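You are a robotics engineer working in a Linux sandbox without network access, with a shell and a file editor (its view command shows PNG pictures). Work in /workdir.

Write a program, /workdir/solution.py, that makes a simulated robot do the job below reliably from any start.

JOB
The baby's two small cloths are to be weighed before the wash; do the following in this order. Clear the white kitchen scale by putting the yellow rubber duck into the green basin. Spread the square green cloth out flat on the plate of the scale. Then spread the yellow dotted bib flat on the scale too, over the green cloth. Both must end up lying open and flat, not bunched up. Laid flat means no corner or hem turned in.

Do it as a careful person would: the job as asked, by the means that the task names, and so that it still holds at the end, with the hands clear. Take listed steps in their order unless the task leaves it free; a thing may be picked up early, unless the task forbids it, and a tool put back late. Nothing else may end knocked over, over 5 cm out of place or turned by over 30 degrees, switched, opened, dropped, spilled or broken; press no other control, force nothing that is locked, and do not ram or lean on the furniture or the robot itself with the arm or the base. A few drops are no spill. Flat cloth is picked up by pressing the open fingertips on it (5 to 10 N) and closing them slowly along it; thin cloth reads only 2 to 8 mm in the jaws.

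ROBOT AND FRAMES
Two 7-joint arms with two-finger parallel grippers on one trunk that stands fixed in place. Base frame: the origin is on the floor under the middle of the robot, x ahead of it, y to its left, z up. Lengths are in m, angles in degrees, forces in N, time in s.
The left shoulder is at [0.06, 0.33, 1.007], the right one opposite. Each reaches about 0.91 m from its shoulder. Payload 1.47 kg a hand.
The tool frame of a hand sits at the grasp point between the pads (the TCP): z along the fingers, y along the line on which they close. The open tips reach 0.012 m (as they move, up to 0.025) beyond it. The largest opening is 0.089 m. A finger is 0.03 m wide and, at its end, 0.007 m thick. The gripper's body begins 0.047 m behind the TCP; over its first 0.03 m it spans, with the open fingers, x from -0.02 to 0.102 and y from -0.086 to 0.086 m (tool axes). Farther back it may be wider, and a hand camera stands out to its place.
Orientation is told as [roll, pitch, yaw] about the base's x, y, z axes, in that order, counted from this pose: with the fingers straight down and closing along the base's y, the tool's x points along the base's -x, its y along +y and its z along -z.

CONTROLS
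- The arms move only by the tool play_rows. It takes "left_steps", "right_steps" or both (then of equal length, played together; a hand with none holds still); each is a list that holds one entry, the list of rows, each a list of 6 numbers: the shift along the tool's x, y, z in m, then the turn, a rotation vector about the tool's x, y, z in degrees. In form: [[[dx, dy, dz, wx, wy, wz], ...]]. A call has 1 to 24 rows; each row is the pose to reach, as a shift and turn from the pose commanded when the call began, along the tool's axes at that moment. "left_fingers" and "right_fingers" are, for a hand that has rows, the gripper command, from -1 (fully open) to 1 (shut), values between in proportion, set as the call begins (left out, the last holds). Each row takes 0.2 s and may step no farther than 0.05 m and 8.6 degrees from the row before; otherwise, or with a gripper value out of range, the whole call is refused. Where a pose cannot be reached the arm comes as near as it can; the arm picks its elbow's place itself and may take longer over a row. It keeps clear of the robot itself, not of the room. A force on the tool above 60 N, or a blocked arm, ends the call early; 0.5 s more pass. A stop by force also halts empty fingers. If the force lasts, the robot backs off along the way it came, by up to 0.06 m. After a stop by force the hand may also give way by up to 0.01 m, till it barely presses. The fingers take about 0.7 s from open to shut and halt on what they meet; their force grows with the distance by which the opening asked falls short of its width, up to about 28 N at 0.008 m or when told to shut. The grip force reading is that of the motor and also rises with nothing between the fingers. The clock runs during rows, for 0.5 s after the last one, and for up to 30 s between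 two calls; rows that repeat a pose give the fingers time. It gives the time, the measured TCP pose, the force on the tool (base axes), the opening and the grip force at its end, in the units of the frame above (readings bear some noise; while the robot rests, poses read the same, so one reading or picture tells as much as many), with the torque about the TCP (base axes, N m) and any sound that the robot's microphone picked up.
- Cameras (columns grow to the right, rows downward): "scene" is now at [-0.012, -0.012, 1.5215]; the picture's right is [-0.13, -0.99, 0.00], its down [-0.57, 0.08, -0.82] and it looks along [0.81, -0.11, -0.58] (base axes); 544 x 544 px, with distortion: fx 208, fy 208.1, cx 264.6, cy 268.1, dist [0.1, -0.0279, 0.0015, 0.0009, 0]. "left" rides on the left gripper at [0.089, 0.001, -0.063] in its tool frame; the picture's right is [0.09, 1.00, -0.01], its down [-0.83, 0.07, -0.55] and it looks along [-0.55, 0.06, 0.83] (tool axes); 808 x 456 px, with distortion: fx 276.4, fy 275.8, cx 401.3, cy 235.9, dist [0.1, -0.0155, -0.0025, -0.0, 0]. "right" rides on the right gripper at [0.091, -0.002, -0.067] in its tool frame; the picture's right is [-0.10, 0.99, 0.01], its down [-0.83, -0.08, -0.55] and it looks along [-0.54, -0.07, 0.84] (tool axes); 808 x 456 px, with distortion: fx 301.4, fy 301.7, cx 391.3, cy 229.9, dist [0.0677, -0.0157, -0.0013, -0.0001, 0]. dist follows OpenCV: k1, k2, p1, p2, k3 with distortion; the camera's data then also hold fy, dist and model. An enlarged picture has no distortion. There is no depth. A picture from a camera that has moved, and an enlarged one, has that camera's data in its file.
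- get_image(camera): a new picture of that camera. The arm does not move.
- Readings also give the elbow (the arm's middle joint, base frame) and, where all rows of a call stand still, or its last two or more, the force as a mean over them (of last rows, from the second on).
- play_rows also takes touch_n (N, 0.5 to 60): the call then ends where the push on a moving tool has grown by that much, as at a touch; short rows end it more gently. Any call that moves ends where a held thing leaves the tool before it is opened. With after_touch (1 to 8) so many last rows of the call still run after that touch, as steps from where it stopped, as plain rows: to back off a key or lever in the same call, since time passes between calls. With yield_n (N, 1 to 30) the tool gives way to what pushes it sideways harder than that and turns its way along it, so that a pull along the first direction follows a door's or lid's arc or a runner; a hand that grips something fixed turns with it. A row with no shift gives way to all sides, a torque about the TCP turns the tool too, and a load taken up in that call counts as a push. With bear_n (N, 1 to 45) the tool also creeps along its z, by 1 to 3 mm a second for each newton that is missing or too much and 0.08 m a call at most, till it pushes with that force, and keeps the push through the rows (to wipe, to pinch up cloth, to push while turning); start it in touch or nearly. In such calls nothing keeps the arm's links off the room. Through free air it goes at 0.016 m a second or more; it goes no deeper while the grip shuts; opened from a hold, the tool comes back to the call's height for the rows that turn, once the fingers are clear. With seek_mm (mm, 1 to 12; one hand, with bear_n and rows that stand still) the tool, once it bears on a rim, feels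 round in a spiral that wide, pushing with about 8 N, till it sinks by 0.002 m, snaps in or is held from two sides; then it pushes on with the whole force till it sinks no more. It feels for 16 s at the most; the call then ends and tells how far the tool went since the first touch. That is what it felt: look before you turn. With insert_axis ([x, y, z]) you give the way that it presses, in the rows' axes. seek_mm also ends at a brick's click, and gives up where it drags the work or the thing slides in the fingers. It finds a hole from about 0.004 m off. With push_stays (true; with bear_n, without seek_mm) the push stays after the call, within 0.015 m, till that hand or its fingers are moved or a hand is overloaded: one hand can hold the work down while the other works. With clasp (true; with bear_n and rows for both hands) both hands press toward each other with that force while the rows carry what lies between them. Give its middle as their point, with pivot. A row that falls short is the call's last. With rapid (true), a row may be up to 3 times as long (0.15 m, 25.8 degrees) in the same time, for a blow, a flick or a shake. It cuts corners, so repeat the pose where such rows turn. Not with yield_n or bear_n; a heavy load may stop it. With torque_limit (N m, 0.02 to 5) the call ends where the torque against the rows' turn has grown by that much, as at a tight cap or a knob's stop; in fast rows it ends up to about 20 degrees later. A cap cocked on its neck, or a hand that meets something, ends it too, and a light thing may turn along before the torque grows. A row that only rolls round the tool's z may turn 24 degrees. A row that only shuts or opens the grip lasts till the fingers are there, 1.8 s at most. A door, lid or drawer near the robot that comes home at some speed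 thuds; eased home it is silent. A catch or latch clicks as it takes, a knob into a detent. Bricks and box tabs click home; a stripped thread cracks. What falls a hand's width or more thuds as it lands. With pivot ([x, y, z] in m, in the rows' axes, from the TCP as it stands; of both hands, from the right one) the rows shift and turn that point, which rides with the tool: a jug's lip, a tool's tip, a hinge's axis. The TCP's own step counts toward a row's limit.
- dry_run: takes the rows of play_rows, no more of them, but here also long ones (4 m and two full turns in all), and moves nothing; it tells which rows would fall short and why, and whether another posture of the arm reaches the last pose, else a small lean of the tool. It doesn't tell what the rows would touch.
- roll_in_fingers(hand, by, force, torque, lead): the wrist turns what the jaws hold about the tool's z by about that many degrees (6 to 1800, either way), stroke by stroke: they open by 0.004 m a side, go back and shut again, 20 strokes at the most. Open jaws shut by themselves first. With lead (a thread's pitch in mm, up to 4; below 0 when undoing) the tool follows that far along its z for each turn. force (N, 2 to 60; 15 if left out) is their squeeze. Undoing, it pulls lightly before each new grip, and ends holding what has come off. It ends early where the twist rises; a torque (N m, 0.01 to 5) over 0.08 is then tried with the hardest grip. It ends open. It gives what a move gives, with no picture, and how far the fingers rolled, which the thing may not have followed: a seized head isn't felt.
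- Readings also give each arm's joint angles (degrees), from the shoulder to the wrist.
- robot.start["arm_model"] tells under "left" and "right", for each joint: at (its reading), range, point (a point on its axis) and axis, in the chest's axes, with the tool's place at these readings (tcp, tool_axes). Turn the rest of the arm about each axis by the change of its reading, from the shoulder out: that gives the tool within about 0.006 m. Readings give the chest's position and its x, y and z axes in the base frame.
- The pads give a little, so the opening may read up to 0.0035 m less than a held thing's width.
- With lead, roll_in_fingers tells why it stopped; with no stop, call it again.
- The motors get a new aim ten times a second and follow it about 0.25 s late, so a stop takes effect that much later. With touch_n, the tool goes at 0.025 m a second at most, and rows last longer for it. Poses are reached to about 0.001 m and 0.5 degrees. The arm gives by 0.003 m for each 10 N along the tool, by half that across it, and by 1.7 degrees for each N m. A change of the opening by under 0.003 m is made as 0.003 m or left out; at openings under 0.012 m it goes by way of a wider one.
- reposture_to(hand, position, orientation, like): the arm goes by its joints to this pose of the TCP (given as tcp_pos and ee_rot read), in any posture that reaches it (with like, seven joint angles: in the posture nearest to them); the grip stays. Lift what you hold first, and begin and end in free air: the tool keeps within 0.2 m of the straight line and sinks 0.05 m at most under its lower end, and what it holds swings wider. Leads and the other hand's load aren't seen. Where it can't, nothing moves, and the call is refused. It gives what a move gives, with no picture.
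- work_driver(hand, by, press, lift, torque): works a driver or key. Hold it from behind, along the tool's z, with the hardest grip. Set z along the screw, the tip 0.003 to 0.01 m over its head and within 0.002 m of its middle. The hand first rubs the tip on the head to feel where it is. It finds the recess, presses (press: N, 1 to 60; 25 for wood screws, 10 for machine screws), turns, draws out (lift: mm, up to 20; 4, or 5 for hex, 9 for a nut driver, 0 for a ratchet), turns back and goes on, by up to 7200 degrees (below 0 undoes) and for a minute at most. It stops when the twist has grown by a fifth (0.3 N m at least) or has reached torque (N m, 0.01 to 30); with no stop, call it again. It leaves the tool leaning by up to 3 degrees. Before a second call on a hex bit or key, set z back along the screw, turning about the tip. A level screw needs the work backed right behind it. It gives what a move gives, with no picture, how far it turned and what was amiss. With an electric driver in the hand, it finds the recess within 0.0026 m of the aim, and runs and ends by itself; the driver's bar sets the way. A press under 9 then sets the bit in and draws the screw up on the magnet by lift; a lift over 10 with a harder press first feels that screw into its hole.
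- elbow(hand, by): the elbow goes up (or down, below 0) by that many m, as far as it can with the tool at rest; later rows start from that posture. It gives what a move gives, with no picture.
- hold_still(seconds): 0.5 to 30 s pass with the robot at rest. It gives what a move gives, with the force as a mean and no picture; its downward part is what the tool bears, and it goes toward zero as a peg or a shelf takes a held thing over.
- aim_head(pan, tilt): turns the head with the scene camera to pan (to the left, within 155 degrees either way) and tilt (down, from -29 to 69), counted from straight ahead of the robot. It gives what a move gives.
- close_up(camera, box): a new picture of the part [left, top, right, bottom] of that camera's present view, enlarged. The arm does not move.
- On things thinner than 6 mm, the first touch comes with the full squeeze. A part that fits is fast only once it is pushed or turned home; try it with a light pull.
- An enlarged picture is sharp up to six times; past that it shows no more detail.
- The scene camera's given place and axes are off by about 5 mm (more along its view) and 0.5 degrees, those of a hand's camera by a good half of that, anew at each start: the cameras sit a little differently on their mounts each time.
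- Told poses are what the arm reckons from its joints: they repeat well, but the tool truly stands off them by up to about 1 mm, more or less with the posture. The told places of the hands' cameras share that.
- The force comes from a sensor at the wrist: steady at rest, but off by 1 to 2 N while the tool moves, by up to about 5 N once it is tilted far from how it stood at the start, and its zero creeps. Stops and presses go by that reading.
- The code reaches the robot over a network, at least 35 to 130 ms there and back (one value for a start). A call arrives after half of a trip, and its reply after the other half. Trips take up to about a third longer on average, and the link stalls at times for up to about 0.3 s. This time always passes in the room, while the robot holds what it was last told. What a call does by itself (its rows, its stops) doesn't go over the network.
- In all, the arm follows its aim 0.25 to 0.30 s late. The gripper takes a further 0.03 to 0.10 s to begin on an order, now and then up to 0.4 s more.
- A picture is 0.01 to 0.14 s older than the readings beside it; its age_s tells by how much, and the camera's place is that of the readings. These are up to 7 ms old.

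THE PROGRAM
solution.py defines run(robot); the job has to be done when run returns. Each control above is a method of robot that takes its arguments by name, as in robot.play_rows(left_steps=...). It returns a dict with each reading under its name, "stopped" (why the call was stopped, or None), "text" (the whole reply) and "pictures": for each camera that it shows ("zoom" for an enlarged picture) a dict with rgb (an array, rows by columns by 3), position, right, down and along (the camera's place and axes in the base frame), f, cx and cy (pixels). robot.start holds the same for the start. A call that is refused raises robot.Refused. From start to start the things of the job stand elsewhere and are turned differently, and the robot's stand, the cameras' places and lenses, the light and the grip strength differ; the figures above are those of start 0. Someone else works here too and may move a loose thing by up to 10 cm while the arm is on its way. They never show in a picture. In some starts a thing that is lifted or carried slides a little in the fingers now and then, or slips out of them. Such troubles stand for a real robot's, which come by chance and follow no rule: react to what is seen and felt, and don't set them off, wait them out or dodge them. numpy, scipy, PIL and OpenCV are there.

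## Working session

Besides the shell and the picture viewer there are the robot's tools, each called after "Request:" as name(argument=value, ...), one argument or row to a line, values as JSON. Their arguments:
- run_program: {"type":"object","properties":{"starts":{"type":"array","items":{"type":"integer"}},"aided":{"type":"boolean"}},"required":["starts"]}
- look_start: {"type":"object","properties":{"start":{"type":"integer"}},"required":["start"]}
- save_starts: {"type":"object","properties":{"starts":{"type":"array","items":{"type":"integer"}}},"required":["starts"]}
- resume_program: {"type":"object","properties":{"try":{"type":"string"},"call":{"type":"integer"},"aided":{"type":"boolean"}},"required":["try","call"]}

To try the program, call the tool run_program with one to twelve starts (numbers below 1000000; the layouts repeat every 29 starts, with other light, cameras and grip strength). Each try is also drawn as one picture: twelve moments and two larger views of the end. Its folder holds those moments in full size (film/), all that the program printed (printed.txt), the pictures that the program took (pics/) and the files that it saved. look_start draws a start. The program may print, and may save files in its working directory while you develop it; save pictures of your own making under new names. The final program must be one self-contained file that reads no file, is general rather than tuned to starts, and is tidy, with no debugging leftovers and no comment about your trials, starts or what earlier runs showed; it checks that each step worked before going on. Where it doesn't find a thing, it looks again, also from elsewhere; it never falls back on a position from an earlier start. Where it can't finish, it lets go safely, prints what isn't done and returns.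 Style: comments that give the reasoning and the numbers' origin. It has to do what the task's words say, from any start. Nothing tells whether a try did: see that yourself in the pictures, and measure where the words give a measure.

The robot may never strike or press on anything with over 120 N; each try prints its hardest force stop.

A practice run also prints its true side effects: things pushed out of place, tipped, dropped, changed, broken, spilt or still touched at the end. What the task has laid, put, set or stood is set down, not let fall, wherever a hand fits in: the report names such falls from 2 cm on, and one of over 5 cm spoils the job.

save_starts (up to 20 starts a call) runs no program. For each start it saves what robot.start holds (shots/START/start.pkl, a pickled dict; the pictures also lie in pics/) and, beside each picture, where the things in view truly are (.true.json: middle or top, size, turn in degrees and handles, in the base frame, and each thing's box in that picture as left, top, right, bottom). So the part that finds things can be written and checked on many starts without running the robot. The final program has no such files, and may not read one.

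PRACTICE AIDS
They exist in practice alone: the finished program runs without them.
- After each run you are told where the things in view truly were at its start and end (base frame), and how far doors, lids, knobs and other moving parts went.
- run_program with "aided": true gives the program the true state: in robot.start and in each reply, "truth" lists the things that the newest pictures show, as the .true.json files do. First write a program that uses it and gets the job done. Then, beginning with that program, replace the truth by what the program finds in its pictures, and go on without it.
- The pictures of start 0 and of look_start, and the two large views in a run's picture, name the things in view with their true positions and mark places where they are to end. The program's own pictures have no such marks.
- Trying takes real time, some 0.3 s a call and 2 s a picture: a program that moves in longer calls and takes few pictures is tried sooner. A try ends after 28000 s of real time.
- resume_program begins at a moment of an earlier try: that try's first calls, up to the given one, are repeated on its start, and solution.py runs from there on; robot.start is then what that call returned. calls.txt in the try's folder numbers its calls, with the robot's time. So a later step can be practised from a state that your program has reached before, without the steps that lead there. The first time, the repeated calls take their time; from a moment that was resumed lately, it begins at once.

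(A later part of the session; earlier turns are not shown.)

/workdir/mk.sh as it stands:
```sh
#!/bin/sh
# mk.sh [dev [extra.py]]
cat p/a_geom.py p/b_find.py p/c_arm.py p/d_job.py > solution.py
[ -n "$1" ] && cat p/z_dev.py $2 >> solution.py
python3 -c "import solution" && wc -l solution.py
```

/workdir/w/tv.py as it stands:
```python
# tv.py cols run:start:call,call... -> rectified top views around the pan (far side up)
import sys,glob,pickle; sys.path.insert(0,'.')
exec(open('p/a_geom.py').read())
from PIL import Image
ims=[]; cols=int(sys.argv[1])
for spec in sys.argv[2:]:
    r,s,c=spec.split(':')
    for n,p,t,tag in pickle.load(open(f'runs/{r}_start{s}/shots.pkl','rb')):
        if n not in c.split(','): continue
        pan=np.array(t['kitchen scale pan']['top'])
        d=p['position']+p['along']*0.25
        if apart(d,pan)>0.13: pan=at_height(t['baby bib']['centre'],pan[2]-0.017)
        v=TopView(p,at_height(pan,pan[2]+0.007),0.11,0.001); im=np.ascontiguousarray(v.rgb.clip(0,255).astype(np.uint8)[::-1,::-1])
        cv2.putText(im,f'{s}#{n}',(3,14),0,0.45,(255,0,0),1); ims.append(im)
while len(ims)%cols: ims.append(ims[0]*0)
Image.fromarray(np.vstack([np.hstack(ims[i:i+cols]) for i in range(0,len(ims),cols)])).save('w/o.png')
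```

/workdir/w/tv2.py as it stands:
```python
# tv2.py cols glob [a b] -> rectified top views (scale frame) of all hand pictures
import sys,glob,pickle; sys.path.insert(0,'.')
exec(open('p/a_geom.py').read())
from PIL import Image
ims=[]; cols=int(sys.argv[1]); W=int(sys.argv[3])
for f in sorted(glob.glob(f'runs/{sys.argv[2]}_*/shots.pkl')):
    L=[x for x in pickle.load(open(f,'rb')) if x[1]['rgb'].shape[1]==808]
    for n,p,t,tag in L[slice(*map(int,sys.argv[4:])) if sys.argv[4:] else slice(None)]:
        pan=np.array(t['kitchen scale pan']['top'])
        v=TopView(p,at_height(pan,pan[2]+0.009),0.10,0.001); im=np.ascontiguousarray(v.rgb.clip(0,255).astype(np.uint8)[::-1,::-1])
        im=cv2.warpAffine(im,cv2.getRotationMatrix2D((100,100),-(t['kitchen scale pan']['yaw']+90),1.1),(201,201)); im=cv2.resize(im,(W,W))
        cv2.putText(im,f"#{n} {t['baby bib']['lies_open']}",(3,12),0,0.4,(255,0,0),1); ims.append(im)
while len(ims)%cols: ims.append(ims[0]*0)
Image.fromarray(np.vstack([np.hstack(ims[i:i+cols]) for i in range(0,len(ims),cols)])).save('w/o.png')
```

Request:
run_program(
  starts=[9,67,96,103],
  aided=true,
)

```text
start 9: the program ran to its end; ended at 404 s after 185 calls; force stops 0; side effects: none; picture: runs/033_start9/film.png
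truly, at the start (base frame, m): rubber duck middle [0.599, -0.046, 0.803], turned -77.0 degrees; drip basin middle [0.597, -0.302, 0.798], turned -106.0 degrees; wiping cloth middle [0.792, -0.048, 0.754], its own corners [[0.732, 0.024, 0.754], [0.723, -0.105, 0.755], [0.85, -0.118, 0.756], [0.859, 0.01, 0.754]], 100% lying open; kitchen scale pan top [0.599, -0.046, 0.768], turned -77.0 degrees; baby bib middle [0.794, 0.111, 0.754], its own corners [[0.732, 0.16, 0.754], [0.738, 0.061, 0.754], [0.859, 0.063, 0.754], [0.853, 0.162, 0.754]], 100% lying open; kitchen scale tare button middle [0.517, -0.118, 0.769], slid to -0.0 (shut 0.0, open 0.002); kitchen scale middle [0.583, -0.05, 0.76], turned -77.0 degrees
truly, at the end (base frame, m): rubber duck middle [0.596, -0.296, 0.79], turned -77.0 degrees; drip basin middle [0.597, -0.302, 0.798], turned -106.0 degrees; wiping cloth middle [0.6, -0.051, 0.771], its own corners [[0.526, 0.004, 0.771], [0.545, -0.121, 0.773], [0.671, -0.107, 0.772], [0.653, 0.018, 0.771]], 100% lying open; kitchen scale pan top [0.599, -0.046, 0.768], turned -77.0 degrees; baby bib middle [0.592, -0.063, 0.776], its own corners [[0.531, -0.018, 0.777], [0.542, -0.114, 0.778], [0.656, -0.109, 0.776], [0.646, -0.014, 0.777]], 99% lying open; kitchen scale tare button middle [0.517, -0.118, 0.769], slid to -0.0 (shut 0.0, open 0.002); baby clothes washer timer middle [0.774, -0.344, 0.789], turned to 0.0 degrees (shut 0.0, open 270.0)
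truly, parts that move: kitchen scale tare button slides from 0 (shut) to 2 (open) mm: -0 at the start, -0 to -0 on the way, -0 at the end; baby clothes washer timer turns from 0 (shut) to 270 (open) degrees: 0 at the start, 0 to 0 on the way, 0 at the end; roller heater switch turns from 0 (shut) to 18 (open) degrees: -0 at the start, -0 to -0 on the way, -0 at the end; baby clothes washer lid turns from 0 (shut) to 100 (open) degrees: -0 at the start, -0 to -0 on the way, -0 at the end; top right drawer unit drawer slides from 0 (shut) to 462 (open) mm: 0 at the start, 0 to 0 on the way, 0 at the end; second right drawer unit drawer slides from 0 (shut) to 462 (open) mm: 0 at the start, 0 to 0 on the way, 0 at the end; third right drawer unit drawer slides from 0 (shut) to 462 (open) mm: 0 at the start, 0 to 0 on the way, 0 at the end; ultrasonic cleaner start button slides from 0 (shut) to 4 (open) mm: -0 at the start, -0 to -0 on the way, -0 at the end
Done.

start 67: the program ran to its end; ended at 137 s after 65 calls; force stops 0; side effects: none; picture: runs/033_start67/film.png
truly, at the start (base frame, m): rubber duck middle [0.599, -0.046, 0.803], turned -77.0 degrees; drip basin middle [0.597, -0.302, 0.798], turned -106.0 degrees; wiping cloth middle [0.792, -0.048, 0.754], its own corners [[0.732, 0.024, 0.754], [0.723, -0.105, 0.755], [0.85, -0.118, 0.756], [0.859, 0.01, 0.754]], 100% lying open; kitchen scale pan top [0.599, -0.046, 0.768], turned -77.0 degrees; baby bib middle [0.794, 0.111, 0.754], its own corners [[0.732, 0.16, 0.754], [0.738, 0.061, 0.754], [0.859, 0.063, 0.754], [0.853, 0.162, 0.754]], 100% lying open; kitchen scale tare button middle [0.517, -0.118, 0.769], slid to -0.0 (shut 0.0, open 0.002); kitchen scale middle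 [0.583, -0.05, 0.76], turned -77.0 degrees
truly, at the end (base frame, m): rubber duck middle [0.591, -0.297, 0.79], turned -74.0 degrees; drip basin middle [0.597, -0.302, 0.798], turned -106.0 degrees; wiping cloth middle [0.601, -0.047, 0.771], its own corners [[0.524, 0.006, 0.771], [0.548, -0.12, 0.771], [0.674, -0.099, 0.773], [0.651, 0.027, 0.771]], 100% lying open; kitchen scale pan top [0.599, -0.046, 0.768], turned -77.0 degrees; baby bib middle [0.592, -0.055, 0.777], its own corners [[0.526, -0.011, 0.776], [0.541, -0.109, 0.775], [0.66, -0.097, 0.776], [0.645, 0.001, 0.776]], 100% lying open; kitchen scale tare button middle [0.517, -0.118, 0.769], slid to -0.0 (shut 0.0, open 0.002); baby clothes washer timer middle [0.774, -0.344, 0.789], turned to 0.0 degrees (shut 0.0, open 270.0)
truly, parts that move: kitchen scale tare button slides from 0 (shut) to 2 (open) mm: -0 at the start, -0 to -0 on the way, -0 at the end; baby clothes washer timer turns from 0 (shut) to 270 (open) degrees: 0 at the start, 0 to 0 on the way, 0 at the end; roller heater switch turns from 0 (shut) to 18 (open) degrees: -0 at the start, -0 to -0 on the way, -0 at the end; baby clothes washer lid turns from 0 (shut) to 100 (open) degrees: -0 at the start, -0 to -0 on the way, -0 at the end; top right drawer unit drawer slides from 0 (shut) to 462 (open) mm: 0 at the start, 0 to 0 on the way, 0 at the end; second right drawer unit drawer slides from 0 (shut) to 462 (open) mm: 0 at the start, 0 to 0 on the way, 0 at the end; ultrasonic cleaner start button slides from 0 (shut) to 4 (open) mm: -0 at the start, -0 to -0 on the way, -0 at the end
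Done.

start 96: the program ran to its end; ended at 150 s after 65 calls; force stops 0; side effects: none; picture: runs/033_start96/film.png
truly, at the start (base frame, m): rubber duck middle [0.599, -0.046, 0.803], turned -77.0 degrees; drip basin middle [0.597, -0.302, 0.798], turned -106.0 degrees; wiping cloth middle [0.792, -0.048, 0.754], its own corners [[0.732, 0.024, 0.754], [0.723, -0.105, 0.755], [0.85, -0.118, 0.756], [0.859, 0.01, 0.754]], 100% lying open; kitchen scale pan top [0.599, -0.046, 0.768], turned -77.0 degrees; baby bib middle [0.794, 0.111, 0.754], its own corners [[0.732, 0.16, 0.754], [0.738, 0.061, 0.754], [0.859, 0.063, 0.754], [0.853, 0.162, 0.754]], 100% lying open; kitchen scale tare button middle [0.517, -0.118, 0.769], slid to -0.0 (shut 0.0, open 0.002); kitchen scale middle [0.583, -0.05, 0.76], turned -77.0 degrees
truly, at the end (base frame, m): rubber duck middle [0.596, -0.297, 0.79], turned -76.0 degrees; drip basin middle [0.597, -0.302, 0.798], turned -106.0 degrees; wiping cloth middle [0.6, -0.043, 0.771], its own corners [[0.518, 0.003, 0.771], [0.554, -0.12, 0.771], [0.677, -0.089, 0.773], [0.642, 0.034, 0.772]], 100% lying open; kitchen scale pan top [0.599, -0.046, 0.768], turned -77.0 degrees; baby bib middle [0.595, -0.048, 0.777], its own corners [[0.527, -0.008, 0.776], [0.548, -0.105, 0.776], [0.666, -0.086, 0.776], [0.646, 0.011, 0.776]], 100% lying open; kitchen scale tare button middle [0.517, -0.118, 0.769], slid to -0.0 (shut 0.0, open 0.002); baby clothes washer timer middle [0.774, -0.344, 0.789], turned to 0.0 degrees (shut 0.0, open 270.0)
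truly, parts that move: kitchen scale tare button slides from 0 (shut) to 2 (open) mm: -0 at the start, -0 to -0 on the way, -0 at the end; roller heater switch turns from 0 (shut) to 18 (open) degrees: -0 at the start, -0 to -0 on the way, -0 at the end; baby clothes washer timer turns from 0 (shut) to 270 (open) degrees: 0 at the start, 0 to 0 on the way, 0 at the end; baby clothes washer lid turns from 0 (shut) to 100 (open) degrees: -0 at the start, -0 to -0 on the way, -0 at the end; top right drawer unit drawer slides from 0 (shut) to 462 (open) mm: 0 at the start, 0 to 0 on the way, 0 at the end; second right drawer unit drawer slides from 0 (shut) to 462 (open) mm: 0 at the start, 0 to 0 on the way, 0 at the end; third right drawer unit drawer slides from 0 (shut) to 462 (open) mm: 0 at the start, 0 to 0 on the way, 0 at the end; ultrasonic cleaner start button slides from 0 (shut) to 4 (open) mm: -0 at the start, -0 to -0 on the way, -0 at the end
Done.

start 103: the program ran to its end; ended at 128 s after 63 calls; force stops 0; side effects: none; picture: runs/033_start103/film.png
truly, at the start (base frame, m): rubber duck middle [0.527, -0.024, 0.797], turned -92.0 degrees; drip basin middle [0.549, -0.242, 0.792], turned -103.0 degrees; wiping cloth middle [0.695, -0.025, 0.749], its own corners [[0.632, 0.044, 0.749], [0.628, -0.083, 0.749], [0.754, -0.091, 0.751], [0.759, 0.035, 0.749]], 100% lying open; kitchen scale pan top [0.527, -0.024, 0.763], turned -92.0 degrees; baby bib middle [0.691, 0.133, 0.749], its own corners [[0.628, 0.179, 0.749], [0.638, 0.081, 0.749], [0.757, 0.087, 0.749], [0.747, 0.185, 0.749]], 100% lying open; kitchen scale tare button middle [0.429, -0.071, 0.764], slid to -0.0 (shut 0.0, open 0.002); kitchen scale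 middle [0.51, -0.023, 0.754], turned -92.0 degrees; baby clothes washer timer middle [0.687, -0.318, 0.783], turned to 0.0 degrees (shut 0.0, open 270.0); baby clothes washer lid middle [0.83, -0.312, 0.986], turned to -0.0 degrees (shut 0.0, open 100.0)
truly, at the end (base frame, m): rubber duck middle [0.546, -0.23, 0.784], turned -89.0 degrees; drip basin middle [0.549, -0.242, 0.792], turned -103.0 degrees; wiping cloth middle [0.531, -0.022, 0.765], its own corners [[0.464, 0.042, 0.765], [0.469, -0.085, 0.766], [0.596, -0.084, 0.767], [0.59, 0.043, 0.765]], 100% lying open; kitchen scale pan top [0.527, -0.024, 0.763], turned -92.0 degrees; baby bib middle [0.52, -0.024, 0.771], its own corners [[0.466, 0.032, 0.771], [0.461, -0.066, 0.769], [0.579, -0.078, 0.771], [0.583, 0.019, 0.771]], 100% lying open; teething ring middle [0.652, 0.373, 0.752]; folded glasses middle [0.674, 0.503, 0.765], turned -88.0 degrees; baby clothes washer timer middle [0.687, -0.318, 0.783], turned to 0.0 degrees (shut 0.0, open 270.0); heated roller middle [0.724, 0.302, 0.774], turned -88.0 degrees; ultrasonic cleaner start button middle [0.753, 0.465, 0.775], slid to -0.0 (shut 0.0, open 0.004); kitchen scale tare button middle [0.429, -0.071, 0.764], slid to -0.0 (shut 0.0, open 0.002); measuring jug middle [0.656, 0.706, 0.813], turned -88.0 degrees; baby clothes washer lid middle [0.83, -0.312, 0.986], turned to -0.0 degrees (shut 0.0, open 100.0); heated roller middle [0.727, 0.238, 0.774], turned -88.0 degrees
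truly, parts that move: kitchen scale tare button slides from 0 (shut) to 2 (open) mm: -0 at the start, -0 to -0 on the way, -0 at the end; baby clothes washer timer turns from 0 (shut) to 270 (open) degrees: 0 at the start, 0 to 0 on the way, 0 at the end; baby clothes washer lid turns from 0 (shut) to 100 (open) degrees: -0 at the start, -0 to -0 on the way, -0 at the end; ultrasonic cleaner start button slides from 0 (shut) to 4 (open) mm: -0 at the start, -0 to -0 on the way, -0 at the end; roller heater switch turns from 0 (shut) to 18 (open) degrees: -0 at the start, -0 to -0 on the way, -0 at the end; top right drawer unit drawer slides from 0 (shut) to 457 (open) mm: 0 at the start, 0 to 0 on the way, 0 at the end; second right drawer unit drawer slides from 0 (shut) to 457 (open) mm: 0 at the start, 0 to 0 on the way, 0 at the end
Done.
```

```bash
cd /workdir && python3 w/lg.py 033
```

```text
103: dz+2 D G p<l-3 w4.4> #46g:g2/1.0/t7/3,3 B p<l4 w4.8> #62b:g2/1.0/t12/-5,1 OK |
67: dz+2 D G p<r-5 w3.6> #48g:g2/1.0/t7/0,-1 B p<l2 w4.4> #64b:g2/1.0/t12/-8,-6 OK |
9: dz+2 D G p<r-5 w3.5> #48g:g17/0.94/t19/-7,-2 p #56g:g3/1.0/t7/-5,-2 B p<l2 w7.5> #72b:g24/0.81/t27/-3,-6 p #80b:g19/0.89/t22/-2,-19 BAD | #82b:g19/0.89/t22/-2,-19 p<l-167 w8.1> #101b:g7/1.0/t-3/38,199 p<l-174 w6.1> B p B p B G p<l9 w6.1> #152g:g3/1.0/t7/3,-6 B p<l10 w4.3> #168b:g7/0.99/t13/-5,-17 p #176b:g7/0.99/t13/-5,-18 p #184b:g5/0.99/t12/-9,-16 OK |
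96: dz+2 D G p<r-5 w7.6> #48g:g3/1.0/t7/-0,3 B p<l2 w7.2> #64b:g2/1.0/t12/-2,-0 OK |
```

```bash
cd /workdir && ./mk.sh && sed 's/0.11,0.001)/0.10,0.0005)/' w/tv.py > w/tv2.py && python3 w/tv2.py 3 033:9:72,168,184
```

```text
1097 solution.py
```

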